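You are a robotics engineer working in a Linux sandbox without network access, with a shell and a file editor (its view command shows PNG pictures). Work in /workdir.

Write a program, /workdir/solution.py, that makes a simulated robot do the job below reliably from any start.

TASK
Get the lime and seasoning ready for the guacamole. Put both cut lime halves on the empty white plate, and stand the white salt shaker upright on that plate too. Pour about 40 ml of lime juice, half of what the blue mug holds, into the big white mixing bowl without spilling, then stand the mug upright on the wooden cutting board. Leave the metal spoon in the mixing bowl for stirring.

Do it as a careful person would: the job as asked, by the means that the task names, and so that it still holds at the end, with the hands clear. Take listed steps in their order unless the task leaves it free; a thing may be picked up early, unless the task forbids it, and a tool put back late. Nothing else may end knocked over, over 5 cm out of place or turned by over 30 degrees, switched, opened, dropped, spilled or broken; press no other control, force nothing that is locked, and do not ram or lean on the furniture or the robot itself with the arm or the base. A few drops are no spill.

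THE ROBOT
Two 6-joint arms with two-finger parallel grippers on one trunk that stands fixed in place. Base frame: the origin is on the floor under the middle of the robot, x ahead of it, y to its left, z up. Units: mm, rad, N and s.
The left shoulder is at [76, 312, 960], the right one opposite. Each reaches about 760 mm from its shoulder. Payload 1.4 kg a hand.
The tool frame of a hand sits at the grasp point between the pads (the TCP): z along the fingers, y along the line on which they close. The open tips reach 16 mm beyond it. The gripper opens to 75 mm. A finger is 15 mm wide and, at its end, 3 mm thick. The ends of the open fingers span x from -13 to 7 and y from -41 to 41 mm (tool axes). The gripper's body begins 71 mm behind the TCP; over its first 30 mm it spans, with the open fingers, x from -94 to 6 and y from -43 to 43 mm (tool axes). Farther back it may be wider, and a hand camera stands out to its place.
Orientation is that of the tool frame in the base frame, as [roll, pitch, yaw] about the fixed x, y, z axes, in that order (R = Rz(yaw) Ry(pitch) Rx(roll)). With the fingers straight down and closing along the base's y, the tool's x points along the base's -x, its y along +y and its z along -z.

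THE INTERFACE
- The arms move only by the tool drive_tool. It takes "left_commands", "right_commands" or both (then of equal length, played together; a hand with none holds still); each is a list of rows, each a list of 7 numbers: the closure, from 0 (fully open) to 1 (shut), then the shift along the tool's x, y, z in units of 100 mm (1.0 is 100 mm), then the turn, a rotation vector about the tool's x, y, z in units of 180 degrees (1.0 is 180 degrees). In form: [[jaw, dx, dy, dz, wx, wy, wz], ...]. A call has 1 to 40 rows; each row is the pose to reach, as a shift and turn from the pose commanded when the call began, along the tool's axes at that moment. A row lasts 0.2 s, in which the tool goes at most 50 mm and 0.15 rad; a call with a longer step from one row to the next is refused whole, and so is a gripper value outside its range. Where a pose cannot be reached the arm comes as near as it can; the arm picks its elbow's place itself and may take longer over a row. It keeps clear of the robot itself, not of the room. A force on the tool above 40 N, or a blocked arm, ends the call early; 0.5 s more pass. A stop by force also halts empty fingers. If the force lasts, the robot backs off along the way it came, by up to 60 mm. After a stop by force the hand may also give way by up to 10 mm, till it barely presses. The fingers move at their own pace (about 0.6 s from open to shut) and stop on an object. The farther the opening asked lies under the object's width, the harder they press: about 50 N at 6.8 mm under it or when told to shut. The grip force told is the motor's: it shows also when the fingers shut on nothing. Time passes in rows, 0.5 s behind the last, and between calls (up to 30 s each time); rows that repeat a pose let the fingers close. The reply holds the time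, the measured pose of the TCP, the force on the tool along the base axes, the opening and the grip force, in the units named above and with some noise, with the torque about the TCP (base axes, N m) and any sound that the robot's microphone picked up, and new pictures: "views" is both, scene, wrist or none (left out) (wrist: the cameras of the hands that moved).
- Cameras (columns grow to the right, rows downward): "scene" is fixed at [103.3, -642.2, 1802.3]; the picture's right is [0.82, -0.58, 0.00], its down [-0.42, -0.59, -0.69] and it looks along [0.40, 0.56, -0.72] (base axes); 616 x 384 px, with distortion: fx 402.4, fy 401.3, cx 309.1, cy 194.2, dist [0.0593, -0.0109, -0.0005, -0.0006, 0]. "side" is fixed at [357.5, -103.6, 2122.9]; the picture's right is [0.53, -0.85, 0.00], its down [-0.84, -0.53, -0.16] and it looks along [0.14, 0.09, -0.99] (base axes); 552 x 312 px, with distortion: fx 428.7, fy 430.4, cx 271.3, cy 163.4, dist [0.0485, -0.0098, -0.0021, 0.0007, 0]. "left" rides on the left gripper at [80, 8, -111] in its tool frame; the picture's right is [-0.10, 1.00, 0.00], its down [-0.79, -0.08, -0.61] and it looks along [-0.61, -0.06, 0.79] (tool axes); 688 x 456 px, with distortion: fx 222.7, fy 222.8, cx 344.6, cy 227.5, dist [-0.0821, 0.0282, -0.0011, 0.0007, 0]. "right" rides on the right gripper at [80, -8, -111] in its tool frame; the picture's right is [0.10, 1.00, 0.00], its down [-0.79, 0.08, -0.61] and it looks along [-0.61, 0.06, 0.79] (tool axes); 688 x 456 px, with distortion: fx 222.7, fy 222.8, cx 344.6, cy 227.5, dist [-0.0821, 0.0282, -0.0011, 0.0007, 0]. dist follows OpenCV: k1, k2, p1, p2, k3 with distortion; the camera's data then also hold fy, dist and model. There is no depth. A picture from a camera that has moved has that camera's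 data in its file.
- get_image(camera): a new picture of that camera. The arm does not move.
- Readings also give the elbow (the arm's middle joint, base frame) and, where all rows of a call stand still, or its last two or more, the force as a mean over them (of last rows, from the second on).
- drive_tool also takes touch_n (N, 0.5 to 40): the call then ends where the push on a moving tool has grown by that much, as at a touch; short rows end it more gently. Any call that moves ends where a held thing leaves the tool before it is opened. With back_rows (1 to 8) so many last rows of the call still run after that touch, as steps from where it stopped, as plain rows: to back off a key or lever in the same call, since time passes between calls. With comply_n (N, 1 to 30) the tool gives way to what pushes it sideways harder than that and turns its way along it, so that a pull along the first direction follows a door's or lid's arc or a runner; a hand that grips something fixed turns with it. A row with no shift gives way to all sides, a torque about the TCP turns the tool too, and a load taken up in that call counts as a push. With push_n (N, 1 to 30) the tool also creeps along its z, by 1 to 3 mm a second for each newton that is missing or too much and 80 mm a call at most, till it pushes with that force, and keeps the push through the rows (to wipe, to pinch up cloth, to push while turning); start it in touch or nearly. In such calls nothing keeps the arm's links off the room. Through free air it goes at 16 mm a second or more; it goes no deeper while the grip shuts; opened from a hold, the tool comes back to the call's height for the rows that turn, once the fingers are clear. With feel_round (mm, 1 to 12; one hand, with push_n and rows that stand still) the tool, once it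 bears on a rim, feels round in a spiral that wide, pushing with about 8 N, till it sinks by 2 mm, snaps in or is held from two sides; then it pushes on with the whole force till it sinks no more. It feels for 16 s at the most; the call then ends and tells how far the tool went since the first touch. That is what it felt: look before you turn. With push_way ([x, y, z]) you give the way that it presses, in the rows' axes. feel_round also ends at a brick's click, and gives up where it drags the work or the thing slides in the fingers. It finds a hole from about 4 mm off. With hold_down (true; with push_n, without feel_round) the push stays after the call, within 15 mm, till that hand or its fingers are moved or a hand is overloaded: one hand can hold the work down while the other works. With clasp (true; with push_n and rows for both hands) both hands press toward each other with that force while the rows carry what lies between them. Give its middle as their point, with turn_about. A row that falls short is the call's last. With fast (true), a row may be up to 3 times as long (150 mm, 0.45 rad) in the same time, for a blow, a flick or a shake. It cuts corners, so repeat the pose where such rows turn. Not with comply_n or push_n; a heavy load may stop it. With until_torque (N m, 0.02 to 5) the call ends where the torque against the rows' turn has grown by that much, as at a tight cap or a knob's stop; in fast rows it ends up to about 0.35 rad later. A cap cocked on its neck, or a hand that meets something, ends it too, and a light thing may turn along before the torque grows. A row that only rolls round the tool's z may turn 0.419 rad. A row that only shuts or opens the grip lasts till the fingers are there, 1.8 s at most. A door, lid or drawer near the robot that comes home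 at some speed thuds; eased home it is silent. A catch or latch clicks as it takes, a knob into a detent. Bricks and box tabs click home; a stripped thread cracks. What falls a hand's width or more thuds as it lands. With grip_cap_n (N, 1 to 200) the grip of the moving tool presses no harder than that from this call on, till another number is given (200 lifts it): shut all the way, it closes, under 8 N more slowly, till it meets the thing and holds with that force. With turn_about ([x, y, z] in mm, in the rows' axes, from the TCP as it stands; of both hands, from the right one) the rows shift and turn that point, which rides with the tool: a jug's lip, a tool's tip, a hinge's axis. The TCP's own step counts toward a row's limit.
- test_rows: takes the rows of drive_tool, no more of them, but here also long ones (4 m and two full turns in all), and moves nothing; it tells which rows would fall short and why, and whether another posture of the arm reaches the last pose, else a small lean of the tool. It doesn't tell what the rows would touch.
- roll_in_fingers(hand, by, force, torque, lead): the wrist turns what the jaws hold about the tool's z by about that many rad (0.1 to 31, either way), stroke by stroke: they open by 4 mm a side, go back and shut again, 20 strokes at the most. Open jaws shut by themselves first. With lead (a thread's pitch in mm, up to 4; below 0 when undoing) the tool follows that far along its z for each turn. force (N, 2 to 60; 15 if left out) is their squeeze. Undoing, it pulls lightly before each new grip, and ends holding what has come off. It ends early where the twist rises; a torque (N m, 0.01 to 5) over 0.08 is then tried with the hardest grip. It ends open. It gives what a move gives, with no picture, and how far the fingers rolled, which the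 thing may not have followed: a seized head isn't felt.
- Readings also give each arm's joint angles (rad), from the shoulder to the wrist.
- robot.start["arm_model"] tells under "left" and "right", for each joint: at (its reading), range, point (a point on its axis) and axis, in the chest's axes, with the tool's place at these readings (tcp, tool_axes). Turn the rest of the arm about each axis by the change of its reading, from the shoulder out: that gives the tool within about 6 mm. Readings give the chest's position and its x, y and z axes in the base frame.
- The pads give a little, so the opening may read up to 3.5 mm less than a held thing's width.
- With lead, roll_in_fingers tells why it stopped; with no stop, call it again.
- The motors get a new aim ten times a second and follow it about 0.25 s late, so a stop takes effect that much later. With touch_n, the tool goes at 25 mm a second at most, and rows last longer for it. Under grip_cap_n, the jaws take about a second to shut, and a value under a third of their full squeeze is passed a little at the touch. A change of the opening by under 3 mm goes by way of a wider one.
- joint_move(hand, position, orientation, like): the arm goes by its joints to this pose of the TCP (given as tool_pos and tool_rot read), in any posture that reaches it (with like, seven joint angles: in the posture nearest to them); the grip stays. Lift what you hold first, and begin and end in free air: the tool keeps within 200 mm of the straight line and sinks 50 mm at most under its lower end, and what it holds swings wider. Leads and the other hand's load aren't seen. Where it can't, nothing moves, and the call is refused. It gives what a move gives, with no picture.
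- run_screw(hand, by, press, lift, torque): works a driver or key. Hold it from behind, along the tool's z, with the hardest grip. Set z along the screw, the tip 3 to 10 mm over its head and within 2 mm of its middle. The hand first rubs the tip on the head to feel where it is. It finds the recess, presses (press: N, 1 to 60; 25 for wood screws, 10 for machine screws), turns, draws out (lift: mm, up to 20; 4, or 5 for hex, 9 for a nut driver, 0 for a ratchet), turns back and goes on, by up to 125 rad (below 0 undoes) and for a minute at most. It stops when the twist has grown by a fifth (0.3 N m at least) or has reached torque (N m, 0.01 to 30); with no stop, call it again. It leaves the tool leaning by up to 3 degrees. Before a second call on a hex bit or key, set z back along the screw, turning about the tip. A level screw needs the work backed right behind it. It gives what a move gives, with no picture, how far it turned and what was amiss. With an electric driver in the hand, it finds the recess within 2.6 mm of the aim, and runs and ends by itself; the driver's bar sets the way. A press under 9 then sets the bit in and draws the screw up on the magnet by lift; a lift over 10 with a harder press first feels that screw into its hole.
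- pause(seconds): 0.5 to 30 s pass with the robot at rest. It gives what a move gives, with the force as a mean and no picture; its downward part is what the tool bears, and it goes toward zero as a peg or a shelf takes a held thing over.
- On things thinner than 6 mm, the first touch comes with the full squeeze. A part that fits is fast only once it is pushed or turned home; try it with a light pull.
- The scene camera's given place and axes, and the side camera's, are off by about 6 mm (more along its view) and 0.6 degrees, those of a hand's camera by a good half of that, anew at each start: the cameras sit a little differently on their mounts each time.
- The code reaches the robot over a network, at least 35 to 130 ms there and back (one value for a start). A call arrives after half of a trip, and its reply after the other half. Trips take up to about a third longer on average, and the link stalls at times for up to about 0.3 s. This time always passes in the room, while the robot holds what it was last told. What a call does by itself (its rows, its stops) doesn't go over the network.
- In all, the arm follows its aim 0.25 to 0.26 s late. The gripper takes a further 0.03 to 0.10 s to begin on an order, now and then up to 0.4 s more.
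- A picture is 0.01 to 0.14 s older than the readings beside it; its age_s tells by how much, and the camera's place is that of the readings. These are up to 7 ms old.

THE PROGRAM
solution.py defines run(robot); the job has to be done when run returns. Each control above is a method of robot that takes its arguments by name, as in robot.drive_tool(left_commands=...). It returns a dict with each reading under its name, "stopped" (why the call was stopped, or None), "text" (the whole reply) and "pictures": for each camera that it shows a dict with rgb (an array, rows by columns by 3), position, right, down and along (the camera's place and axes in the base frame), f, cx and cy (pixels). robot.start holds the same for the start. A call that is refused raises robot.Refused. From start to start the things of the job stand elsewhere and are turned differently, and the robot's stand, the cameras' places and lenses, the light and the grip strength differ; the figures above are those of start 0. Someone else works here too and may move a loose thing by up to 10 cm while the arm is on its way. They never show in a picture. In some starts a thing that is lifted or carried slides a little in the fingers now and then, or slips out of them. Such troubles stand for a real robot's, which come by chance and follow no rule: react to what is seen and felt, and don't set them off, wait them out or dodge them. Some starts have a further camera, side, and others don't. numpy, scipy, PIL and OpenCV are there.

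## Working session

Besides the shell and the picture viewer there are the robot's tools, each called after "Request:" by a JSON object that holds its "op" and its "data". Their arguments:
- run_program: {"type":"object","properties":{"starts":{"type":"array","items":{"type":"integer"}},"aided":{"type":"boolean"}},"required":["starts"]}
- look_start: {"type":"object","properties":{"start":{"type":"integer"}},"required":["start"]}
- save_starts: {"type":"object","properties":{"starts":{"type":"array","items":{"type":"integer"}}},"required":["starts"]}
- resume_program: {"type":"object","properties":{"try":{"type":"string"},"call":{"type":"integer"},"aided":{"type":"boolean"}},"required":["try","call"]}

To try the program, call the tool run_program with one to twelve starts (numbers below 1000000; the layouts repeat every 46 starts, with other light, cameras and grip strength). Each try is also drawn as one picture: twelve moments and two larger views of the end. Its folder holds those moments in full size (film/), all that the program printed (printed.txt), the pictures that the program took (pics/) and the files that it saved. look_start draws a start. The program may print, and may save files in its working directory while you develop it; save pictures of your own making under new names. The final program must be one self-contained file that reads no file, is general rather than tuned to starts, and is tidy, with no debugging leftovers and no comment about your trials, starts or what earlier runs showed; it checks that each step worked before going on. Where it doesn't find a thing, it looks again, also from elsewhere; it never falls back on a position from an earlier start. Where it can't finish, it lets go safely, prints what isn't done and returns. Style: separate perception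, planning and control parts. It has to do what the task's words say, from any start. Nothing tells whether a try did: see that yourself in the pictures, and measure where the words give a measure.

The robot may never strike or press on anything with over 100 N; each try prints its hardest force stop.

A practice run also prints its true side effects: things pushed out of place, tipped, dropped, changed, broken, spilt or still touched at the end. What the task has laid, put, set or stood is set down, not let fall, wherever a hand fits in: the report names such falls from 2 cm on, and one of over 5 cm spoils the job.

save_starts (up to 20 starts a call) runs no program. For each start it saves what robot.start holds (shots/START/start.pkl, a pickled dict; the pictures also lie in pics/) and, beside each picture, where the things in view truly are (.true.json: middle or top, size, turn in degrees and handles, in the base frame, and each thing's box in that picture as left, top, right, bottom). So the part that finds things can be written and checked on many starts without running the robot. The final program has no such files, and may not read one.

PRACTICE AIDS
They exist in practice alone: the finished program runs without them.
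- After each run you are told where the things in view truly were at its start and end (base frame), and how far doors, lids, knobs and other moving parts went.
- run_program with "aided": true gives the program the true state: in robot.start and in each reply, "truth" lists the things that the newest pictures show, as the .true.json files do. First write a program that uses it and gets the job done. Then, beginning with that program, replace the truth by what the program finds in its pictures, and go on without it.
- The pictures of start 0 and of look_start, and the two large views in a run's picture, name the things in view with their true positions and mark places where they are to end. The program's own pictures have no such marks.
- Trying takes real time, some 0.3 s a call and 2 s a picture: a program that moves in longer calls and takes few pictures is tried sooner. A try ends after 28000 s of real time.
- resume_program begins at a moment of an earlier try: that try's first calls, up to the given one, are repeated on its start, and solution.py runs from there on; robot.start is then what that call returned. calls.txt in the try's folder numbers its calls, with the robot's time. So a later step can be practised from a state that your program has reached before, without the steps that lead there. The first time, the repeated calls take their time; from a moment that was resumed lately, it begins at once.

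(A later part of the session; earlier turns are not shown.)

View /workdir/runs/044_start320/film.png

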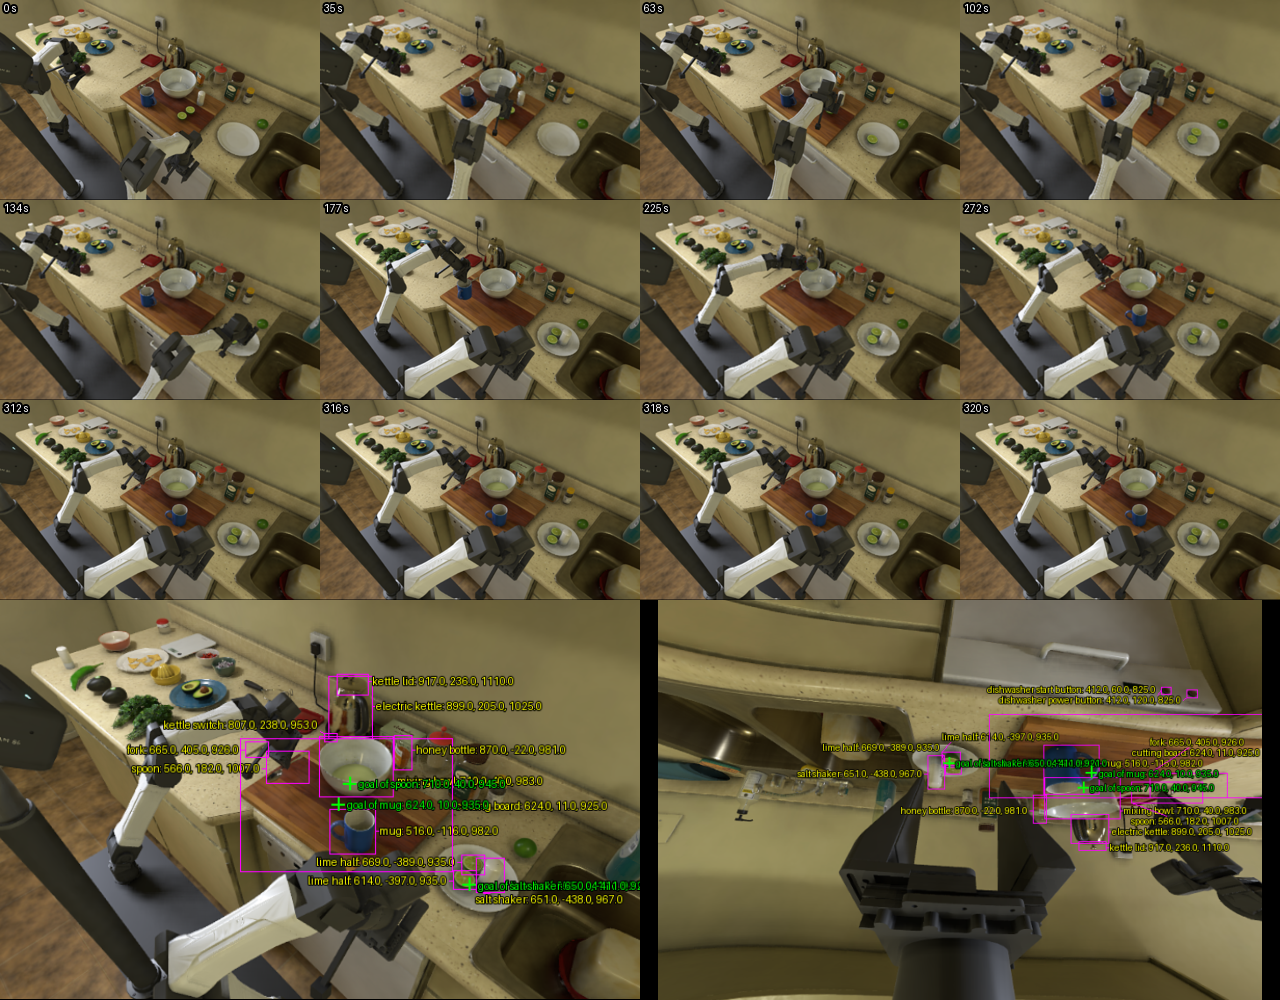

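```bash
cd /workdir; cat src/c_planning.py
```

```text
# ======================================================================================
# PLANNING: many candidate poses are rated by reach and clearance; ways go by joint angles
# ======================================================================================

ROOMY = 45.0  # a gap that is as good as any larger one
TRAVEL_GAP = 22.0
TRAIL = 18.0  # how far a travelling hand may hang below its way
HOVER = 65.0  # how far before a grasp or a setting down the straight way begins
HEAVY = 2.0  # the weight from which a load's sag matters
MOST_DROOP = 13.5 * DEG  # how far the hand may hang below its aim
EASY = 1.2  # the cost of a plan that isn't worth bettering by a stop on the way
SECOND_STOP = 2.0  # the cost of needing a further stop
TURNS = np.arange(-180, 180, 7.5) * DEG
PARKED = {hand: hand_pose((270, -380 * MIRROR[hand], 1150), 0.0, 35 * DEG) for hand in HANDS}
FLATTEST = 70 * DEG  # the hand's pitch up to which its camera stays above what the mug stands on
FAR = 745.0  # the distance from an arm's base beyond which only the fingertips get hold of the salt
PUSH, PUSH_GAP = 48.0, 12.0  # how far the salt is pushed, and how far beside it the finger comes down
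# The mug's tilt at which it is still safe to carry, at which it is about to pour, and at which half is left.
CARRY_TILT, READY_TILT, HALF_TILT = 48 * DEG, 61 * DEG, 75.7 * DEG
SPOON_NECK = np.array([-58.0, 0.0, 14.0])


@dataclass
class Grip:
    opening: float  # on the way to the thing
    release: float  # on the way from it
    force: float
    widths: tuple  # the openings that a good hold may read
    press: float = 0.0  # how far the fingertips go on down before they shut
    pace: float = 14.0  # the mm a row at which the thing is lifted


GRIPS = {"lime": Grip(74, 62, 14, (36, 54)), "salt": Grip(72, 60, 40, (36.5, 44)),
         "mug": Grip(42, 38, 60, (0.8, 26), pace=4.0), "spoon": Grip(34, 26, 30, (1.2, 16), press=6.0)}


class Room:
    """What an arm has to keep clear of."""

    def __init__(self, world, hand, without=()):
        names = [name for name in world.anchors if name not in without and world.holders[name] != hand]
        self.to_board = inverse(world.pose("board"))
        self.walls = [(inverse(world.pose(name)), shape_of(name).walls) for name in names if shape_of(name).walls]
        self.balls = [placed(world.pose(name), shape_of(name).knobs) for name in names
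                      if shape_of(name).knobs is not None] + world.leaning_spoon

    def ground_gap(self, spheres):
        """The least gap to counter and board."""
        beyond = np.abs(carry(self.to_board, spheres[..., :3]) - UP * BOARD_THICKNESS / 2)
        beyond -= np.r_[BOARD_HALF, BOARD_THICKNESS / 2]
        board = np.linalg.norm(np.maximum(beyond, 0), axis=-1) + np.minimum(beyond.max(-1), 0)
        return (np.minimum(board, spheres[..., 2] - COUNTER_TOP) - spheres[..., 3]).min(-1)

    def thing_gap(self, spheres):
        """The least gap to the things and to whatever stands behind the board."""
        centres, radii = spheres[..., :3].reshape(-1, 3), spheres[..., 3].ravel()
        gap = np.minimum(ROOMY + radii, BOARD_HALF[0] + 25 - carry(self.to_board, centres)[:, 0])
        for to_thing, walls in self.walls:
            local = carry(to_thing, centres)
            near = np.flatnonzero(np.linalg.norm(local, axis=1) < 150 + ROOMY + radii)
            section = np.c_[np.hypot(local[near, 0], local[near, 1]), local[near, 2]]
            for r0, z0, r1, z1, thickness in walls:
                start, run = np.array([r0, z0]), np.array([r1 - r0, z1 - z0])
                nearest = start + np.clip((section - start) @ run / (run @ run), 0, 1)[:, None] * run
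                gap[near] = np.minimum(gap[near], np.linalg.norm(section - nearest, axis=1) - thickness)
        for balls in self.balls:
            low, high = (balls[:, :3] - balls[:, 3:]).min(0), (balls[:, :3] + balls[:, 3:]).max(0)
            near = np.flatnonzero(np.linalg.norm(centres - np.clip(centres, low, high), axis=1) < ROOMY + radii)
            gap[near] = np.minimum(gap[near], (cdist(centres[near], balls[:, :3]) - balls[:, 3]).min(1))
        return (gap - radii).reshape(spheres.shape[:-1]).min(-1)

    def gap(self, spheres):
        return np.minimum(self.ground_gap(spheres), self.thing_gap(spheres))


def worry(margin, scale=5.0):
    """The cost of a small margin; endless where none is left."""
    return np.where(margin > 0, np.exp(-np.maximum(margin, 0) / scale), np.inf)


def add_cost(costs, cost_of, poses):
    """Add to the costs of those poses that aren't ruled out yet."""
    able = np.flatnonzero(np.isfinite(costs))
    if len(able):
        costs[able] += cost_of(poses[able])


def combinations(*values):
    """Arrays that together run through every combination of the values."""
    return [array.ravel() for array in np.meshgrid(*values, indexing="ij")]


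def backed_off(tool, distance):
    """Tool poses drawn back along the fingers and upward: the way of open fingers."""
    return shift(distance * unit(0.6 * UP - tool[..., :3, 2])) @ tool


def lifted(tool, distance):
    """Tool poses raised and drawn back a little: the way of a load."""
    return shift(distance * unit(3 * UP - tool[..., :3, 2])) @ tool


def landing(name, in_hand, pitch=FLATTEST):
    """Tool poses in a thing's frame, from where it first touches to where it stands.

    A mug that has swung so far in the fingers that the hand would need more than this pitch
    touches with its foot's edge, and is rocked upright about that.
    """
    tool = inverse(in_hand)
    excess = np.pi - tilt_of(tool) - pitch
    if name != "mug" or excess < 2 * DEG:
        return tool[None]
    edge = spin(2, bearing(tool[:3, 2])) @ shift([MUG_FOOT, 0, 0])
    tools = edge @ spin(1, np.linspace(excess, 0, 20)) @ inverse(edge) @ tool
    pads = carry(tools, [PAD])[:, 0]
    return shift(pads - pads[0]) @ tools[0]


def straight_way(arm, start, goal):
    """Joint angles along the straight way between two tool poses."""
    twist = twist_between(start, goal)
    count = 1 + int(max(np.linalg.norm(twist[:3]) / 4, np.linalg.norm(twist[3:]) / DEG))
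    return arm.solve(np.array([nudged(start, twist * k) for k in np.linspace(0, 1, count + 1)]))[0]


class Planner:
    """Plans for one arm in the room as it is known now, without some things."""

    def __init__(self, world, hand, without=()):
        self.world, self.hand, self.arm = world, hand, world.arm(hand)
        self.room = Room(world, hand, without)
        self.load = world.load_of(hand) if world.load_of(hand) not in without else None

    def heading(self, place):
        return bearing(place - ARM_BASE[self.hand])

    def cost(self, tools, opening):
        """How near tool poses are to the arm's limits and to bumping into something."""
        def bumping(angles):
            body, fingers = arm_spheres(self.hand, self.arm.frames(angles), opening)
            sunk = np.where(self.room.ground_gap(fingers) < -1, np.inf, 0.0)
            return 2 * worry(self.room.gap(body)) + worry(self.room.thing_gap(fingers), 4.0) + sunk

        angles, slack = self.arm.solve(tools)
        costs = worry(slack - 0.5) + 0.1 * (angles[:, 4] - np.pi / 2) ** 2 + 0.03 * angles[:, 5] ** 2
        add_cost(costs, bumping, angles)
        return costs

    def visit_cost(self, tools, opening, costs=0.0):
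        """The cost of coming to tool poses and of leaving them along the straight ways."""
        costs = costs + 0.3 * worry(self.arm.solve(lifted(tools, HOVER))[1] + 3)
        add_cost(costs, lambda tools: self.cost(tools, opening), tools)
        for distance in (12, 25, 45, HOVER):
            add_cost(costs, lambda tools: 0.15 * self.cost(backed_off(tools, distance), opening), tools)
        return costs

    def strain(self, tools, name, in_hand):
        """The cost of holding a heavy thing: the hand hangs below its aim, and a stretched arm misjudges the force."""
        if shape_of(name).weight < HEAVY:
            return np.zeros(len(tools))
        angles, slack = self.arm.solve(tools)
        give = arm_give(self.hand, angles, carry(in_hand, [shape_of(name).centre])[0])
        aims = self.arm.read_pose(angles + 0.9 * shape_of(name).weight * give)
        droop = np.arccos(np.clip((np.sum(aims[:, :3, :3] * tools[:, :3, :3], (1, 2)) - 1) / 2, -1, 1))
        return np.exp(np.minimum(droop - MOST_DROOP, 5 * DEG) / (1.2 * DEG)) + 3 * worry(slack, 2.5)

    def setting(self, name, in_hand, poses, costs):
        """The best of these poses for setting down a thing so held, and its cost."""
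        def load_cost(tools):
            spheres = [placed(lifted(tools, height) @ in_hand, shape_of(name).spheres) for height in (0, 15, 30)]
            return worry(self.room.thing_gap(np.concatenate(spheres, 1)) + 2, 8.0)

        in_hand = inverse(landing(name, in_hand)[-1])
        tools = poses @ inverse(in_hand)
        costs = self.visit_cost(tools, GRIPS[kind_of(name)].release, costs)
        add_cost(costs, load_cost, tools)
        add_cost(costs, lambda tools: self.strain(tools, name, in_hand), tools)
        return poses[costs.argmin()], costs.min()

    def raised(self, angles, height):
        """A posture with the tool so much higher, drawn toward the robot as far as that needs."""
        tool = self.arm.frames(angles)[3]
        inward = -level(self.heading(tool[:3, 3]))
        across = np.cross(inward, UP)
        options = [nudged(tool, np.r_[height * UP + back * inward, -across * rise * DEG])
                   for back, rise in itertools.product((0, 20, 45, 80, 130), (0, 10, 20))]
        found, slack = self.arm.solve(np.array(options))
        return found[np.argmax(np.minimum(slack, 3))]

    def detours(self, start, goal):
        heights = (0, 30, 60, 100, 150, 200)
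        outs, ins = ([end] + [self.raised(end, height) for height in heights[1:]] for end in (start, goal))
        for i, j in sorted(itertools.product(range(len(heights)), repeat=2), key=lambda ij: sum(ij) + max(ij)):
            yield [start, outs[i], ins[j], goal]
        parked = self.arm.solve(PARKED[self.hand])[0]
        for i, j in itertools.product((1, 3, 5), repeat=2):
            yield [start, outs[i], np.r_[outs[i][0], parked[1:]], np.r_[ins[j][0], parked[1:]], ins[j], goal]

    def route(self, goal):
        """Legs of joint angles from where the arm is to a tool pose, clear of everything and no higher than needed."""
        start, (goal, slack) = self.world.angles(self.hand), self.arm.solve(goal)
        if slack < -6:
            raise Trouble("the place is out of reach")
        room, best, best_lack = copy.copy(self.room), None, np.inf
        room.balls = room.balls + [self.world.spheres(other) + [0, 0, 0, 15] for other in HANDS if other != self.hand]
        for stops in self.detours(start, goal):
            legs = [np.linspace(a, b, 2 + int(np.abs(b - a).max() / 0.02)) for a, b in zip(stops, stops[1:])
                    if a is not b]
            frames = self.arm.frames(np.vstack(legs))
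            parts = list(arm_spheres(self.hand, frames, self.world.opening[self.hand]))
            if self.load:
                poses = frames[3] @ self.world.in_hand(self.load)
                parts.append(placed(poses, shape_of(self.load).spheres))
                if self.load == "mug" and tilt_of(poses).max() > max(21 * DEG, *tilt_of(poses[[0, -1]])) + 4 * DEG:
                    continue
            way = np.r_[0, np.cumsum(np.linalg.norm(np.diff(frames[3][:, :3, 3], axis=0), axis=1))]
            gaps = np.array([room.gap(spheres - [0, 0, TRAIL, 0]) for spheres in parts])
            wanted = np.minimum(np.minimum(gaps[:, :1] + 0.2 * way, gaps[:, -1:] + 0.2 * (way[-1] - way)), TRAVEL_GAP)
            lack = (wanted - gaps).max()
            if lack < best_lack:
                best, best_lack = legs, lack
            if lack < 2:
                break
        if best_lack > 0.7 * TRAVEL_GAP:
            raise Trouble("there is no free way")
        return best


# ---- goals: goal(planner, name, in_hand) tells the best pose for a thing so held, and its cost


def on_plate(world, name):
    if name not in world.anchors or "plate" not in world.anchors or world.holders[name] or world.lies(name):
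        return False
    return np.linalg.norm((world.place(name) - world.place("plate"))[:2]) < (42 if name == "salt" else 68)


def all_turns(places, costs):
    """Upright poses at these places, turned every way, with the places' costs."""
    return (shift(places)[:, None] @ spin(2, TURNS)).reshape(-1, 4, 4), np.repeat(costs, len(TURNS))


def onto_plate(planner, name, in_hand):
    """The lime halves go to the edge of the plate's floor and leave room for the salt."""
    world = planner.world
    middle = world.place("plate") + PLATE_FLOOR * UP
    inner = middle + np.vstack([[0, 0, 0], ring(15, 0, 0, 8)[:, :3], ring(28, 0, 0, 16)[:, :3]])
    if name == "salt":
        return planner.setting(name, in_hand, *all_turns(inner, np.zeros(len(inner))))
    outer = middle + np.vstack([ring(43, 0, 0, 20), ring(33, 0, 0, 16)])[:, :3]
    room = cdist(outer, inner)
    for other in LIMES:
        if other != name and on_plate(world, other):
            room = np.minimum(room, cdist([world.place(other)], inner))
    costs = 1.5 * worry(room.max(1) - FOOTPRINT["lime"] - FOOTPRINT["salt"], 9.0) - (outer - middle)[:, 0] / 1000
    return planner.setting(name, in_hand, *all_turns(outer, costs + 0.05))


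def board_spots(world, name, step):
    """Places on the board that are well away from its edges and from the other things."""
    size, spots = FOOTPRINT[kind_of(name)], grid(world.place("board"), BOARD_HALF, step) + BOARD_TOP * UP
    spots = spots[world.on_board(spots, size + 20)]
    for other in world.anchors:
        if other not in (name, "board", "plate"):
            outline = carry(world.pose(other), np.vstack([solid.corners for solid in shape_of(other).solids]))
            spots = spots[cdist(spots[:, :2], outline[:, :2]).min(1) > size + 15]
            spots = spots[np.linalg.norm((spots - world.place(other))[:, :2], axis=1) > FOOTPRINT[kind_of(other)]]
    return spots


def overhangs(world, name, poses):
    """The cost of a spoon's handle that reaches over the board's edge at these poses."""
    ends = carry(poses, [[SPOON_END if name == "spoon" else 0, 0, 0]])[:, 0]
    return np.where(world.on_board(ends, 10), 0.0, np.inf)


def onto_board(planner, name, in_hand):
    """Somewhere in easy reach on the board, clear of the ways that the spoon has to take."""
    world = planner.world
    spots = board_spots(world, name, 30)
    costs = np.linalg.norm((spots - ARM_BASE[planner.hand])[:, :2], axis=1) / 1000
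    if name != "spoon" and "spoon" in world.anchors:
        base = min(ARM_BASE.values(), key=lambda base: np.linalg.norm(base - world.place("spoon")))
        ways = np.vstack([np.linspace(base, world.place(end), 30) for end in ("spoon", "bowl")])
        costs += 1.5 * np.exp(-(cdist(spots[:, :2], ways[:, :2]).min(1) / 110) ** 2)
    pose, cost = None, np.inf
    for some in np.array_split(np.argsort(costs), 1 + len(spots) // 35):
        if len(some) and np.isinf(cost):
            poses, extra = all_turns(spots[some], costs[some])
            pose, cost = planner.setting(name, in_hand, poses, extra + overhangs(world, name, poses))
    return pose, cost


def into_bowl(planner, name, in_hand):
    """The hand rolls over, so that the spoon's head comes to the bowl's floor with its handle over the rim."""
    floor = planner.world.place("bowl") + BOWL_FLOOR * UP
    heading, pitch, roll = combinations(planner.heading(floor) + np.arange(-45, 46, 7.5) * DEG,
                                        np.arange(30, 94, 4) * DEG, np.arange(-135, 136, 4.5) * DEG)
    poses = hand_pose([0, 0, 0], heading, pitch) @ spin(2, roll) @ in_hand
    askew = np.arcsin(-poses[:, 2, 0]) - 46 * DEG
    index, along = combinations(np.flatnonzero(np.abs(askew) < 14 * DEG), (-40, -25, -10, 5))
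    poses = poses[index]
    poses[:, :3, 3] = floor + along[:, None] * level(bearing(poses[:, :3, 0]))
    head = placed(poses, SPOON_SPHERES[SPOON_SPHERES[:, 0] > -20])
    poses[:, 2, 3] += floor[2] - (head[..., 2] - head[..., 3]).min(1)
    tools = poses @ inverse(in_hand)

    def leaning(poses):
        gap = planner.room.thing_gap(placed(poses, SPOON_SPHERES[SPOON_SPHERES[:, 0] < -60]))
        return worry(gap, 3.0) + gap / 50

    costs = np.where(planner.arm.solve(tools)[1] > 0, (askew[index] / (25 * DEG)) ** 2, np.inf)
    add_cost(costs, leaning, poses)
    costs = planner.visit_cost(tools, GRIPS[name].release, costs)
    return poses[costs.argmin()], costs.min()


@dataclass
class Pour:
    """Ways of tilting the mug sideways about its lip; the arrays may hold many."""
    lip: np.ndarray  # the place over which the lip stays, as high as the mug's lowest point
    way: np.ndarray  # the bearing toward which the mug tilts
    side: np.ndarray  # 1 or -1: the lip is a quarter turn left or right of the handle
    heading: float  # of the arm, which stays drawn back a little till the mug is about to pour

    def __getitem__(self, index):
        return Pour(self.lip[index], self.way[index], self.side[index], self.heading)

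    def pose(self, tilt):
        lip = self.lip - np.interp(tilt, (CARRY_TILT, READY_TILT), (30, 0)) * level(self.heading)
        return (shift(lip + MUG_HEIGHT * np.cos(tilt) * UP) @ spin(2, self.way) @ spin(1, tilt)
                @ shift([-MUG_WALL, 0, -MUG_HEIGHT]) @ spin(2, -self.side * np.pi / 2))


def over_bowl(planner, name, in_hand):
    """The mug pours near the bowl's middle, above its rim and toward the scene camera; this tells a Pour."""
    rim = planner.world.place("bowl") + BOWL_HEIGHT * UP
    offsets = np.vstack([[0, 0, 0], ring(25, 0, 0, 6)[:, :3], ring(50, 0, 0, 12)[:, :3]])
    index, height, way, side = combinations(np.arange(len(offsets)), (14, 26), np.arange(30, 170, 10) * DEG, (-1, 1))
    heading = planner.heading(rim)
    pours = Pour(rim + offsets[index] + height[:, None] * UP, heading - side * way, side, heading)
    costs = (np.linalg.norm(offsets[index] + 12 * level(pours.way), axis=1) / 60) ** 4 + height / 150
    costs += 0.2 * (1 - np.cos(pours.way - bearing(planner.world.scene_eye - rim)))
    for tilt in (HALF_TILT + 4 * DEG, READY_TILT, CARRY_TILT):
        tools = pours.pose(tilt) @ inverse(in_hand)
        add_cost(costs, lambda tools: (planner.cost(tools, 14) + planner.strain(tools, name, in_hand)) / 2, tools)
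        add_cost(costs, lambda pours: worry(planner.room.gap(placed(pours.pose(tilt), SHAPES[name].spheres))), pours)
    return pours[costs.argmin()], costs.min()


# ---- grasps


@dataclass
class Move:
    """A grasp and the goal that it is chosen for; without a goal, a push or a look."""
    cost: float
    hand: str = None
    tool: np.ndarray = None
    goal: object = None


def pinch(point, depth, heading, pitch, cost=0.0):
    """Holds on a point of the spoon, with the fingertips so far below it."""
    askew = np.array([0, -8, 8, -16, 16]) * DEG
    place = point + (6 * np.cos(pitch) + 5 * np.sin(pitch) - depth) * UP
    return hand_pose(place, heading + askew, pitch) @ shift(-PAD), cost + (askew / (20 * DEG)) ** 2


def holds_on(name):
    """Lists of tool poses in a thing's frame, with their costs; those of one list hold it much alike."""
    kind = kind_of(name)
    if kind == "lime":
        return [(hand_pose(22 * UP, TURNS, pitch * DEG), 0.0) for pitch in (20, 28, 35, 41, 46, 50, 53)]
    if kind == "salt":
        return [(hand_pose(height * UP, TURNS, pitch * DEG) @ shift([3, 0, -depth]), cost)
                for height, depth, cost in ((68, 0, 0.0), (79, 4, 0.1), (84, 10, 0.5))
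                for pitch in (40, 50, 58, 65, 71, 76, 80, 83)]
    if kind == "spoon":
        return [pinch(np.array([x, 0, z]), z - 2, end, pitch * DEG, cost) for end in (0, np.pi)
                for x, z, cost in ((-108, 7, 0.0), (-122, 5, 0.2)) for pitch in (18, 28, 37, 44)]
    return [(hand_pose([[39.5, 0, height]], np.pi, pitch * DEG) @ shift([4, 0, -16]), cost)
            for pitch, height, cost in ((40, 42, 0.0), (50, 46, 0.15), (55, 50, 0.4), (60, 52, 0.7), (66, 55, 1.1))]


def holds_for_a_stop(name):
    """Holds that will do for turning a thing or for bringing it nearer."""
    if name == "spoon":
        return [pinch(SPOON_NECK, 3, end, pitch * DEG) for end in (0, np.pi) for pitch in (5, 15, 25, 33, 40, 46, 51)]
    if name == "salt":
        turn, roll = combinations(np.arange(-180, 180, 5) * DEG, np.array([0, -12, 12]) * DEG)
        tops = np.outer(87 - 20 * np.abs(roll), UP)
        return holds_on(name) + [
            (hand_pose(tops, turn, pitch * DEG) @ spin(2, roll) @ shift([3, 0, -short]), (short / 11)**3 + np.abs(roll))
            for short in (8, 11, 13, 15) for pitch in (80, 82, 84, 87, 90)]
    if name == "mug":
        return holds_on(name) + [
            (hand_pose((MUG_HEIGHT - 11) * UP + side * MUG_WALL * level(part + np.pi / 2), part, pitch * DEG)
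             @ shift([2, 0, -2]), 0.0)
            for side in (-1, 1) for pitch in (10, 25, 40, 55) for part in np.array_split(TURNS, 16)]
    return holds_on(name)


def holds_on_fallen_salt():
    """Holds across the lying salt, near either end and leaning toward either."""
    askew = np.arange(-40, 41, 10) * DEG
    return [(inverse(ON_ITS_SIDE) @ hand_pose([along, 0, 15 + max(pitch - 48, 0) * 0.6], end + askew, pitch * DEG)
             @ shift(-PAD), (askew / (25 * DEG)) ** 2)
            for end in (0, np.pi) for along in (-30, 30) for pitch in (-40, -25, -10, 5, 20, 32, 42, 48, 53, 57)]


def plan_grasp(world, name, goal, holds):
    """The move that is best for taking the thing and for the goal after that."""
    pose, best = world.pose(name), Move(np.inf)
    options = []
    for hand in HANDS:
        taker, carrier = Planner(world, hand), Planner(world, hand, [name])
        for tools, extra in holds:
            costs = taker.visit_cost(pose @ tools, GRIPS[kind_of(name)].opening, extra)
            tool = pose @ tools[costs.argmin()]
            options.append((costs.min() + carrier.strain(tool[None], name, world.hold(name, tool))[0], carrier, tool))
    for cost, carrier, tool in sorted(options, key=lambda option: option[0]):
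        if cost < best.cost:
            cost += goal(carrier, name, world.hold(name, tool))[1]
            best = min(best, Move(cost, carrier.hand, tool, goal), key=lambda move: move.cost)
    return best


def stop_on_the_way(world, name, goal):
    """A goal: a pose on the board from which the thing is easily brought to this goal."""
    spots = np.vstack([world.place(name), board_spots(world, name, 45)])
    apart = np.linalg.norm((spots - world.place(name))[:, :2], axis=1)
    spots = spots[np.argsort(apart)[:12 if name == "mug" else 40]]
    poses, costs = all_turns(spots, np.full(len(spots), np.inf))
    for hand in HANDS:
        planner = Planner(world, hand, [name])
        options = [(np.min(extra) + goal(planner, name, inverse(tools[0]))[1], tools[0])
                   for tools, extra in holds_on(name)]
        for rest, tool in sorted(options, key=lambda option: option[0])[:4]:
            costs = np.minimum(costs, planner.visit_cost(poses @ tool, GRIPS[kind_of(name)].opening, rest))
    if shape_of(name).round:
        costs = np.repeat(costs.reshape(len(spots), -1).min(1), len(TURNS))
    else:
        easy = np.argsort(costs)[:200]
        turns = np.abs(wrap(bearing(poses[:, None, :3, 0]) - bearing(poses[easy, :3, 0])))
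        gone = cdist(poses[:, :2, 3], poses[easy, :2, 3])
        costs = np.minimum(costs, np.min(costs[easy] + SECOND_STOP + turns / (40 * DEG) + gone / 200, 1))
    if name == "spoon":
        costs += overhangs(world, name, poses)
        poses = np.vstack([poses @ spin(0, lean * DEG) for lean in (0, -20, 20)])
        costs = np.r_[costs, costs + 0.2, costs + 0.2]
    return lambda planner, name, in_hand: planner.setting(name, in_hand, poses, costs)


def stop_for_fallen_salt(world):
    """A goal: the salt stands on the board or else lies there, if it can, so that a hand may lean over its top."""
    spots = board_spots(world, "salt", 35)
    upright, costs = all_turns(spots, remoteness(spots) / 1000)
    lying, others = upright @ ON_ITS_SIDE, 2 * SECOND_STOP + 5 * costs + upright[:, 0, 0]
    for planner in (Planner(world, hand, ["salt"]) for hand in HANDS):
        for tools, extras in holds_on_fallen_salt():
            if tools[4, 2, 3] > 45 and tools[4, 2, 2] < -0.1:
                for tool, extra in zip(tools[1::3], SECOND_STOP + extras[1::3]):
                    others = np.minimum(others, planner.visit_cost(lying @ tool, GRIPS["salt"].opening, extra))
    poses, costs = np.vstack([upright, lying]), np.r_[costs, others]
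    return lambda planner, name, in_hand: planner.setting(name, in_hand, poses, costs)


def remoteness(places):
    """The level distance from the nearer arm's base."""
    return np.min([np.linalg.norm((places - base)[..., :2], axis=-1) for base in ARM_BASE.values()], 0)


def sweep(hand, tool, distance):
    """The turn about the arm's base that carries a tool pose (or each of many) so far toward its x."""
    out = (tool[..., :3, 3] - ARM_BASE[hand]) * [1, 1, 0]
    angle = distance * np.sign(np.cross(out, tool[..., :3, 0])[..., 2]) / np.linalg.norm(out, axis=-1)
    return shift(ARM_BASE[hand]) @ spin(2, angle) @ shift(-ARM_BASE[hand])


def plan_push(world):
    """A hand rolled on its side reaches farther: its lower finger sweeps the salt by its foot toward the other arm."""
    place, best = world.place("salt"), Move(np.inf)
    for hand in HANDS:
        planner = Planner(world, hand, ["salt"])
        hook, side, overlap = combinations(np.arange(-12, 17, 2) * DEG, (-1, 1), np.arange(2, 21))
        touches = hand_pose(place + 27 * UP, planner.heading(place) + side * hook, 85 * DEG) @ spin(2, side * np.pi / 2)
        touches = touches @ shift(np.c_[np.full(len(side), -FOOTPRINT["salt"] - 6), 39 * side, overlap - 16])
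        tools, pushes = sweep(hand, touches, -PUSH_GAP) @ touches, sweep(hand, touches, PUSH)
        ends = pushes @ shift(place)
        costs = worry(remoteness(place) - remoteness(ends[:, :3, 3]) - 20) + worry(planner.arm.solve(tools)[1] - 2)
        costs += 4 * worry(overlap, 6.0) - hook / (20 * DEG)
        costs[~world.on_board(ends[:, :3, 3], 35)] = np.inf
        add_cost(costs, lambda ends: worry(planner.room.thing_gap(placed(ends, SHAPES["salt"].spheres))), ends)
        add_cost(costs, lambda tools: planner.cost(tools, GRIPS["salt"].opening), pushes @ touches)
        costs = planner.visit_cost(tools, GRIPS["salt"].opening, costs)
        best = min(best, Move(costs.min(), hand, tools[costs.argmin()]), key=lambda move: move.cost)
    return best


def plan_move(world, name, goal):
    """The move to the goal or, where that is hard, to a stop from which it is easier."""
    fallen = world.lies(name)
    if name == "salt" and not fallen and remoteness(world.place(name)) > FAR and (push := plan_push(world)).hand:
        return push
    move = plan_grasp(world, name, goal, holds_on_fallen_salt() if fallen else holds_on(name))
    if move.cost > EASY:
        stop = stop_for_fallen_salt(world) if fallen else stop_on_the_way(world, name, goal)
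        detour = plan_grasp(world, name, stop, holds_on_fallen_salt() if fallen else holds_for_a_stop(name))
        if detour.cost + 0.4 < move.cost:
            return detour
    if not move.hand:
        raise Trouble(f"the {name} is out of reach")
    return move


def plan_look(world, point, slant, nearest):
    """A free hand and a tool pose from which its camera looks down on a point at about this slant."""
    best = Move(np.inf)
    for hand in (hand for hand in HANDS if not world.load_of(hand)):
        planner = Planner(world, hand)
        heading, pitch, roll, aside, distance = combinations(
            planner.heading(point) + np.arange(-40, 41, 20) * DEG, np.arange(5, 90, 8) * DEG,
            np.array([-100, -55, 0, 55, 100]) * DEG, np.array([16, 22, 28]) * DEG, nearest + np.array([0, 35, 80, 140]))
        tools = hand_pose([0, 0, 0], heading, pitch) @ spin(2, roll)
        cameras = tools @ world.mounts[hand] @ spin(0, aside)
        tools[:, :3, 3] = point - distance[:, None] * cameras[:, :3, 2] - cameras[:, :3, 3]
        costs = ((np.arccos(-cameras[:, 2, 2]) - slant) / (20 * DEG)) ** 2 + distance / 400 + 0.15 * roll**2
        add_cost(costs, lambda tools: worry(tools[:, 2, 3] - BOARD_TOP - 50), tools)
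        add_cost(costs, lambda tools: planner.cost(tools, FULL_OPENING), tools)
        add_cost(costs, lambda tools: planner.cost(shift(-18 * UP) @ tools, FULL_OPENING), tools)
        best = min(best, Move(costs.min(), hand, tools[costs.argmin()]), key=lambda move: move.cost)
    if not best.hand:
        raise Trouble("no hand can look there")
    return best
```

```bash
cd /workdir; cat src/d_control.py; ls runs/044_start320; tail -32 runs/044_start320/calls.txt | cut -c1-200
```

```text
# ======================================================================================
# CONTROL: ways become rows for the robot; what the soft joints fall short is made up for
# ======================================================================================

FRICTION = np.array([0.2, 0.45, 0.45, 0.25, 0.28, 0.12]) * DEG
PITCH_JOINTS = np.array([False, True, True, True, False, False])
MOST_BIAS = np.array([1.0, 1.5, 1.5, 2.5, 2.0, 2.0]) * DEG


class Blocked(Trouble):
    """The robot has ended a call because the arm didn't follow its aim."""


class Body:
    """Moves the arms and the fingers, and keeps the world's readings fresh.

    A joint's aim leads its angle by the sag under the load, by the rub of its friction,
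    and by a bias: what these two leave unexplained.
    """

    def __init__(self, robot, world):
        self.robot, self.world = robot, world
        self.note(robot.start)
        self.aim = dict(world.read)
        self.rub = {hand: np.zeros(6) for hand in HANDS}
        self.closure = dict.fromkeys(HANDS, 0.0)
        self.weight = dict.fromkeys(HANDS, 0.0)
        self.cameras = [name for name in ("scene", "side") if name in robot.start["pictures"]]
        world.scene_eye = np.array(robot.start["pictures"]["scene"]["position"], float)
        for hand in HANDS:
            world.mounts[hand] = inverse(world.read[hand]) @ camera_pose(robot.start["pictures"][hand])

    def note(self, reply):
        for hand in HANDS:
            pose = shift(reply[hand + "_tool_pos"])
            pose[:3, :3] = Rotation.from_euler("xyz", reply[hand + "_tool_rot"]).as_matrix()
            self.world.note_arm(hand, pose, reply[hand + "_width"])

    def picture(self, camera):
        view = View(camera, self.robot.get_image(camera=camera)["pictures"][camera])
        if camera in HANDS:
            self.world.note_arm(camera, view.given @ inverse(self.world.mounts[camera]), self.world.opening[camera])
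        return view

    def wait(self, seconds):
        self.note(self.robot.pause(seconds=seconds))

    def holds(self, hand):
        """Whether the shut fingers have something of the load's width between them."""
        load = self.world.load_of(hand)
        return bool(load) and self.world.opening[hand] > GRIPS[kind_of(load)].widths[0]

    def guess_aim(self, hand):
        """Work the aim out from the readings, after a call that didn't get to its end."""
        angles = self.world.angles(hand)
        sag = self.weight[hand] * self.give(hand, angles)
        self.rub[hand] = -np.clip(sag, -FRICTION, FRICTION)
        self.aim[hand] = self.world.arm(hand).read_pose(angles + sag + self.rub[hand])

    def correct_aim(self, hand):
        """An empty hand in free air trails its aim by friction alone; any more is an error in the aim."""
        angles = self.world.angles(hand)
        lead = self.world.arm(hand).true_angles(self.aim[hand]) - angles
        if np.any(np.abs(lead) > FRICTION + DEG):
            self.aim[hand] = self.world.arm(hand).read_pose(angles + self.rub[hand])

    def send(self, hand, poses, **options):
        """Drive through poses, as the robot reads them, one for each row."""
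        while len(poses):
            steps = inverse(self.aim[hand]) @ poses[:40]
            turns = Rotation.from_matrix(steps[:, :3, :3]).as_rotvec()
            rows = np.c_[np.full(len(steps), self.closure[hand]), steps[:, :3, 3] / 100, turns / np.pi]
            try:
                reply = self.robot.drive_tool(**{hand + "_commands": rows.tolist()}, **options)
            except self.robot.Refused as refusal:
                raise Trouble(f"the robot refused a move: {refusal}") from refusal
            self.note(reply)
            short = re.search(r"out of reach.*?row (\d+)", reply["text"])
            if reply["stopped"] or short:
                self.guess_aim(hand)
            else:
                self.aim[hand] = self.aim[hand] @ steps[-1]
            if reply["stopped"]:
                trouble = Blocked if "blocked" in reply["stopped"] else Trouble
                raise trouble(f"the {hand} arm was stopped: {reply['stopped']}")
            poses = poses[int(short[1]) if short else 40:]
            if self.world.load_of(hand) and not self.holds(hand):
                raise Trouble(f"the {self.world.load_of(hand)} slipped out")

    def rows_along(self, hand, poses, pace):
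        """Poses along these, so many mm apart, that ease in and out."""
        poses = np.concatenate([[self.aim[hand]], poses])
        twists = np.array([twist_between(a, b) for a, b in zip(poses, poses[1:])])
        sizes = np.maximum(np.linalg.norm(twists[:, :3], axis=1), 300 * np.linalg.norm(twists[:, 3:], axis=1)) + 1e-6
        way = np.r_[0, np.cumsum(sizes)]
        count = int(way[-1] / pace) + 2
        speeds = np.minimum(np.minimum(np.arange(count) + 1, count - np.arange(count)), 2)
        stations = np.cumsum(speeds) / speeds.sum() * way[-1]
        index = np.clip(np.searchsorted(way, stations) - 1, 0, len(twists) - 1)
        rows = [nudged(poses[i], twists[i] * (station - way[i]) / sizes[i]) for i, station in zip(index, stations)]
        return rows + rows[-1:]

    def give(self, hand, angles):
        """How far the joints give way for each newton that the load weighs."""
        load = self.world.load_of(hand)
        return arm_give(hand, angles, carry(self.world.in_hand(load), [shape_of(load).centre])[0] if load else PAD)

    def bias(self, hand):
        angles = self.world.angles(hand)
        lead = self.world.arm(hand).true_angles(self.aim[hand]) - angles
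        return lead - self.weight[hand] * self.give(hand, angles) - self.rub[hand]

    def weigh(self, hand):
        """Correct the weight of a freely hanging load by how far the wrist sags."""
        give, weight = self.give(hand, self.world.angles(hand))[3], self.weight[hand]
        change = self.bias(hand)[3] * give / (give**2 + 0.01**2)
        self.weight[hand] = np.clip(weight + change, 0.75 * weight, 1.3 * weight)

    def follow(self, hand, path, pace, keep_bias=False):
        """Drive along a way of true joint angles.

        Under a heavy load the aim comes back at the end, so that friction bears a part of the weight:
        the robot takes too wide a gap between aim and pose for a blocked arm.
        """
        bias = np.clip(self.bias(hand), -MOST_BIAS, MOST_BIAS) * keep_bias
        sags, rubs = self.weight[hand] * self.give(hand, path), [self.rub[hand]]
        for step, sag in zip(np.diff(path, axis=0), sags):
            limit = FRICTION + 0.1 * np.abs(sag)
            rubs.append(np.clip(rubs[-1] + 5 * step, -limit, limit))
        aims = self.world.arm(hand).read_pose(path + sags + rubs + bias)
        rows, self.rub[hand] = self.rows_along(hand, aims[1:], pace), rubs[-1]
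        if self.weight[hand] > HEAVY:
            self.rub[hand] = np.where(PITCH_JOINTS & (sags[-1] < -FRICTION), 0.6 * limit, rubs[-1])
            rows += [rows[-1], self.world.arm(hand).read_pose(path[-1] + sags[-1] + self.rub[hand] + bias)]
        self.send(hand, np.array(rows))

    def slide(self, hand, goal, pace, keep_bias=False):
        """Go straight to a tool pose."""
        self.follow(hand, straight_way(self.world.arm(hand), self.world.tool(hand), goal), pace, keep_bias)

    def settle(self, hand, goal, tolerance, tries=3):
        """Go on toward a tool pose till the readings are within so many mm of it.

        A short step with a heavy load may end as blocked; the hand then sinks, and is brought back once.
        """
        for _ in range(tries):
            miss = twist_between(self.world.tool(hand), goal)
            if np.linalg.norm(miss[:3]) + 40 * np.linalg.norm(miss[3:]) < tolerance + 0.4:
                break
            try:
                self.slide(hand, goal, 8, keep_bias=True)
            except Blocked:
                if self.weight[hand] < HEAVY:
                    raise
                self.slide(hand, goal, 8)
                break

    def unload(self, hand):
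        """Let what the load stands on take its weight."""
        self.weight[hand] = 0.0
        self.follow(hand, np.array([self.world.angles(hand)] * 2), 8)

    def open(self, hand, opening):
        self.closure[hand] = 1 - opening / FULL_OPENING
        self.send(hand, np.array([self.aim[hand]] * 2))

    def squeeze(self, hand, force):
        """Shut the fingers with this force; tell their opening."""
        self.closure[hand] = 1.0
        self.send(hand, np.array([self.aim[hand]] * 3), grip_cap_n=force)
        return self.world.opening[hand]
calls.txt
film
film.png
pics
printed.txt
solution.py
188 300.1 s drive_tool
189 301.5 s drive_tool
190 302.7 s drive_tool
191 303.9 s drive_tool
192 305.5 s drive_tool
193 307.9 s drive_tool
194 309.9 s drive_tool
195 309.9 s get_image
196 310.4 s get_image
197 310.5 s get_image
198 311.1 s get_image
199 311.2 s get_image
200 312.1 s get_image
201 312.2 s get_image
202 313.0 s get_image
203 313.1 s get_image
204 313.7 s get_image
205 313.8 s get_image
206 314.8 s get_image
207 314.9 s get_image
208 315.7 s get_image
209 315.8 s get_image
210 316.6 s get_image
211 316.7 s get_image
212 317.7 s get_image
213 317.8 s get_image
214 318.4 s get_image
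215 318.5 s get_image
216 319.4 s get_image
217 319.5 s get_image
218 320.2 s get_image
219 320.2 s get_image
```

```bash
cd /workdir; n=$(grep -n "PLAN spoon" runs/043_start306/log.txt | head -1 | cut -d: -f1); tail -n +$n runs/043_start306/log.txt | head -75 | cut -c1-190
```

```text
PLAN spoon left cost 1.09 stop
PARK right cpu 85
    call 169 t=328.9 l rows 2 at [ 568.9  143.2 1014.7] p30 lead [ 0.7 -0.1 -5. ] F [-6.3, 2.7, -2.9] w 33.6 g 0.1 
    call 170 t=333.1 l rows 18 at [ 559.   170.  1014.5] p46 lead [-0.6 -0.8  5.7] F [2.8, -1.7, 1.0] w 33.6 g 0.1 
   settled [ 0.6 -0.1  3.9]
  see 171 left dtool [-0.3  1.1  0.2] [0.1 0.2 0.1] boa:0.24/1.00 bow:0.88/0.88 spo:1.00/0.96
  see 172 scene dtool [0. 0. 0.] [0. 0. 0.] boa:0.68/0.98 bow:1.00/1.00 mug:0.73/0.74 pla:0.68/1.00 fir:0.81/0.85 sec:1.00/1.00 sal:0.35/0.89 spo:0.83/0.80
    call 173 t=336.7 l rows 6 at [577.5 175.4 988.9] p47 lead [ 1.6  0.8 -8. ] F [-0.7, 0.5, 1.5] w 33.6 g 0.1 
    call 174 t=337.9 l rows 3 at [579.1 175.3 983.8] p46 lead [ 3.2 -0.1 -3.7] F [-3.4, 0.8, -1.5] w 33.6 g 0.0 
   settled [-0.7 -0.1 -0.4]
  see 175 left dtool [ 0.  -1.2 -0.4] [-0.2 -0.  -0. ] boa:0.23/0.97 bow:0.72/0.83 spo:1.00/0.96
    call 176 t=340.0 l rows 5 at [590.4 177.5 960.1] p46 lead [ 0.3  2.3 -7.4] F [-5.2, 1.6, -0.9] w 33.6 g 0.0 
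    call 177 t=341.4 l rows 4 at [589.4 179.8 960.2] p46 lead [0.2 3.7 1.1] F [1.6, -0.7, 1.0] w 33.6 g 0.1 
    call 178 t=342.8 l rows 4 at [592.  179.4 965.2] p46 lead [2.2 2.2 3.9] F [3.2, -1.1, 0.9] w 33.6 g 0.0 
    call 179 t=344.2 l rows 4 at [588.5 179.8 956.1] p46 lead [0.9 0.  4.3] F [4.7, -1.1, 1.0] w 33.6 g 0.0 
   settled [ 1.8 -0.4  5.5]
TAKE spoon left cpu 87
    call 180 t=346.0 l rows 6 at [588.8 179.2 951.5] p46 lead [ 0.5  0.4 -3.2] F [1.6, -0.9, 2.2] w 33.6 g 0.1 
    call 181 t=348.4 l rows 3 at [588.9 179.  951.4] p46 lead [ 0.4  0.6 -3.1] F [-3.3, 1.9, -0.6] w 6.1 g 30.1 {'grip_cap_n': 30}
    call 182 t=350.6 l rows 8 at [ 578.   174.6 1010.9] p45 lead [-0.6  0.  13. ] F [-0.2, 1.0, -2.3] w 6.1 g 30.1 
   settled [-1.   1.1  4.3]
  see 183 left dtool [-0.   1.2 -0.3] [0.2 0.1 0. ] boa:0.14/1.00 bow:0.80/0.95 spo:0.29/1.00
    held spoon foot [530.8 162.8 996.9] tilt 1.8 moved [-2.  -0.5 -0.6] [-1.  -0.7  0.6]
SET_DOWN spoon cpu 88
## Trouble: there is no place for the spoon in reach
RECOVER cpu 88
  see 184 scene dtool [0. 0. 0.] [0. 0. 0.] boa:0.72/0.97 bow:1.00/0.99 mug:0.73/0.94 pla:0.68/1.00 fir:0.81/0.85 sec:1.00/1.00 sal:0.35/0.89 spo:0.49/0.65
    held spoon foot [531.  162.9 996.5] tilt 2.0 moved [-1.9 -0.5 -0.1] [-1.   0.5  0.5]
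  see 185 side dtool [0. 0. 0.] [0. 0. 0.] boa:0.69/0.93 bow:1.00/1.00 mug:0.81/0.97 pla:1.00/1.00 fir:0.87/1.00 sec:0.80/0.92 sal:0.28/0.80 spo:0.36/0.81
    held spoon foot [531.3 162.6 996.1] tilt 2.4 moved [-1.8 -0.8  0.3] [-0.8  1.2  0.7]
LAY_SPOON cpu 90
SET_DOWN spoon cpu 90
    call 186 t=356.2 l rows 10 at [ 531.7  145.4 1012.6] p46 lead [0.1 1.1 6.6] F [6.2, -1.7, 2.5] w 6.1 g 30.3 
   settled [-0.4  0.6  2.3]
  see 187 left dtool [-0.6 -1.  -0.4] [-0.1 -0.1 -0.2] boa:0.26/1.00 bow:0.50/0.87 mug:0.40/1.00 pla:0.10/1.00 spo:0.44/1.00
    held spoon foot [484.  156.4 994.4] tilt 2.4 moved [-0.2 -0.6  1.7] [ 0.7  2.2 -0.5]
  see 188 scene dtool [0. 0. 0.] [0. 0. 0.] boa:0.69/0.96 bow:1.00/1.00 mug:0.73/0.96 pla:0.68/1.00 fir:0.81/0.85 sec:1.00/0.94 sal:0.35/0.89 spo:0.48/0.79
    held spoon foot [483.2 156.2 994.9] tilt 2.5 moved [-0.1 -0.8  1. ] [ 1.5  1.8 -0.1]
    call 189 t=360.1 l rows 6 at [539.2 143.5 976.2] p48 lead [ 1.  -0.7 -4. ] F [0.0, 0.3, 1.2] w 6.1 g 29.7 
    call 190 t=361.3 l rows 3 at [540.  143.5 975.6] p48 lead [ 2.8 -1.3 -1.5] F [-1.4, 0.4, 1.1] w 6.1 g 30.3 
   settled [ 0.1  0.1 -2.4]
  see 191 left dtool [0.4 1.5 0.8] [-0.   0.   0.2] boa:0.27/0.94 bow:0.51/0.78 mug:0.31/1.00 pla:0.12/0.67 spo:0.59/0.98
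    held spoon foot [493.4 155.3 958.5] tilt 0.1 moved [-0.9 -1.2  0.9] [ 1.2  2.2 -0.1]
    call 192 t=364.4 l rows 8 at [544.6 143.2 953.1] p49 lead [-0.6 -0.3 -8.8] F [0.9, -0.8, 3.1] w 6.1 g 30.2 
   settled [-1.1 -0.1  0. ]
    call 193 t=365.6 l rows 3 at [544.5 142.9 953.2] p49 lead [-1.3  0.  -6.4] F [-0.4, 1.3, 1.1] w 6.1 g 29.9 
LET_GO spoon cpu 93
    call 194 t=366.8 l rows 2 at [544.4 143.  952.7] p49 lead [-1.2 -0.1 -5.9] F [-0.8, 0.5, 2.2] w 26.1 g 0.1 
    call 195 t=369.1 l rows 8 at [ 512.5  150.2 1008. ] p49 lead [-0.4 -0.8  6.7] F [4.6, -0.6, -0.3] w 26.1 g 0.1 
  see 196 left dtool [ 0.3  0.5 -0.2] [-0. -0. -0.] boa:0.37/0.95 bow:0.83/0.88 mug:0.43/1.00 spo:1.00/0.93
PLAN spoon left cost 1.05 stop
PARK right cpu 99
    call 197 t=375.9 l rows 2 at [ 512.2  150.1 1007.6] p49 lead [ 0.2 -0.2  6.8] F [0.6, 1.1, -3.0] w 34.1 g 0.0 
    call 198 t=377.1 l rows 3 at [ 516.8  149.1 1019.9] p46 lead [ 0.9  0.8 -2.8] F [-7.5, 1.6, -5.0] w 34.1 g 0.0 
   settled [-0.5  0.6 -1.6]
  see 199 left dtool [-0.3 -0.7  0.1] [-0.1 -0.1 -0.3] boa:0.34/0.97 bow:0.84/0.86 mug:0.44/1.00 spo:1.00/0.96
  see 200 scene dtool [0. 0. 0.] [0. 0. 0.] boa:0.70/0.98 bow:1.00/1.00 mug:0.72/0.98 pla:0.68/1.00 fir:0.81/0.85 sec:1.00/0.94 sal:0.35/0.89 spo:0.88/0.85
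    call 201 t=380.9 l rows 6 at [532.1 147.3 978.9] p45 lead [ 1.3  0.7 -3.4] F [0.2, -0.9, 0.9] w 34.1 g 0.2 
    call 202 t=382.3 l rows 4 at [536.8 145.5 986.4] p46 lead [ 0.9  0.8 -1.6] F [-3.9, 1.4, -2.0] w 34.1 g 0.1 
    call 203 t=383.5 l rows 3 at [534.9 146.6 982.4] p46 lead [-1.5  0.9  2. ] F [4.4, -1.1, 0.7] w 34.1 g 0.1 
   settled [-0.2 -0.4  1. ]
  see 204 left dtool [-0.2 -0.7 -0.8] [-0. -0. -0.] boa:0.29/0.95 bow:0.73/0.86 mug:0.35/0.97 pla:0.10/1.00 spo:1.00/0.94
    call 205 t=385.8 l rows 5 at [544.3 143.4 961.7] p46 lead [ 1.1  1.6 -6.1] F [-0.5, -0.1, 0.9] w 34.1 g 0.0 
    call 206 t=387.2 l rows 4 at [547.5 142.3 962.7] p46 lead [ 3.5 -0.  -1.2] F [-4.5, 0.5, -0.5] w 34.1 g 0.1 
   settled [-1.   0.4 -1.2]
TAKE spoon left cpu 101
    call 207 t=389.0 l rows 6 at [547.4 142.3 956.7] p46 lead [-0.2  0.9 -7.3] F [-1.6, 0.5, 0.5] w 34.1 g 0.0 
    call 208 t=391.4 l rows 3 at [547.  142.5 955.1] p46 lead [ 0.2  0.8 -5.7] F [-1.1, -0.1, 1.4] w 5.7 g 30.0 {'grip_cap_n': 30}
    call 209 t=393.6 l rows 8 at [ 535.9  144.9 1015.5] p46 lead [-0.3 -0.1 11.9] F [1.5, 0.2, -2.4] w 5.7 g 30.1 
   settled [-1.   0.7  3.4]
  see 210 left dtool [-0.   0.3 -0.4] [0.1 0.  0.1] boa:0.29/0.97 bow:0.51/0.89 mug:0.36/1.00 pla:0.10/1.00 spo:0.61/0.93
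    held spoon foot [485.3 158.  995.2] tilt 1.6 moved [ 0.7 -0.4  0.4] [ 0.8  0.8 -0.3]
SET_DOWN spoon cpu 102
    call 211 t=399.4 l rows 21 at [ 482.3   69.8 1052.2] p47 lead [ 0.6 -0.2 -0.9] F [-6.7, 1.0, -4.8] w 5.7 g 30.2 
    call 212 t=400.8 l rows 4 at [ 481.6   69.2 1018.8] p47 lead [-0.6 -0.2  5.5] F [6.7, -1.6, 2.4] w 5.7 g 30.2 
```

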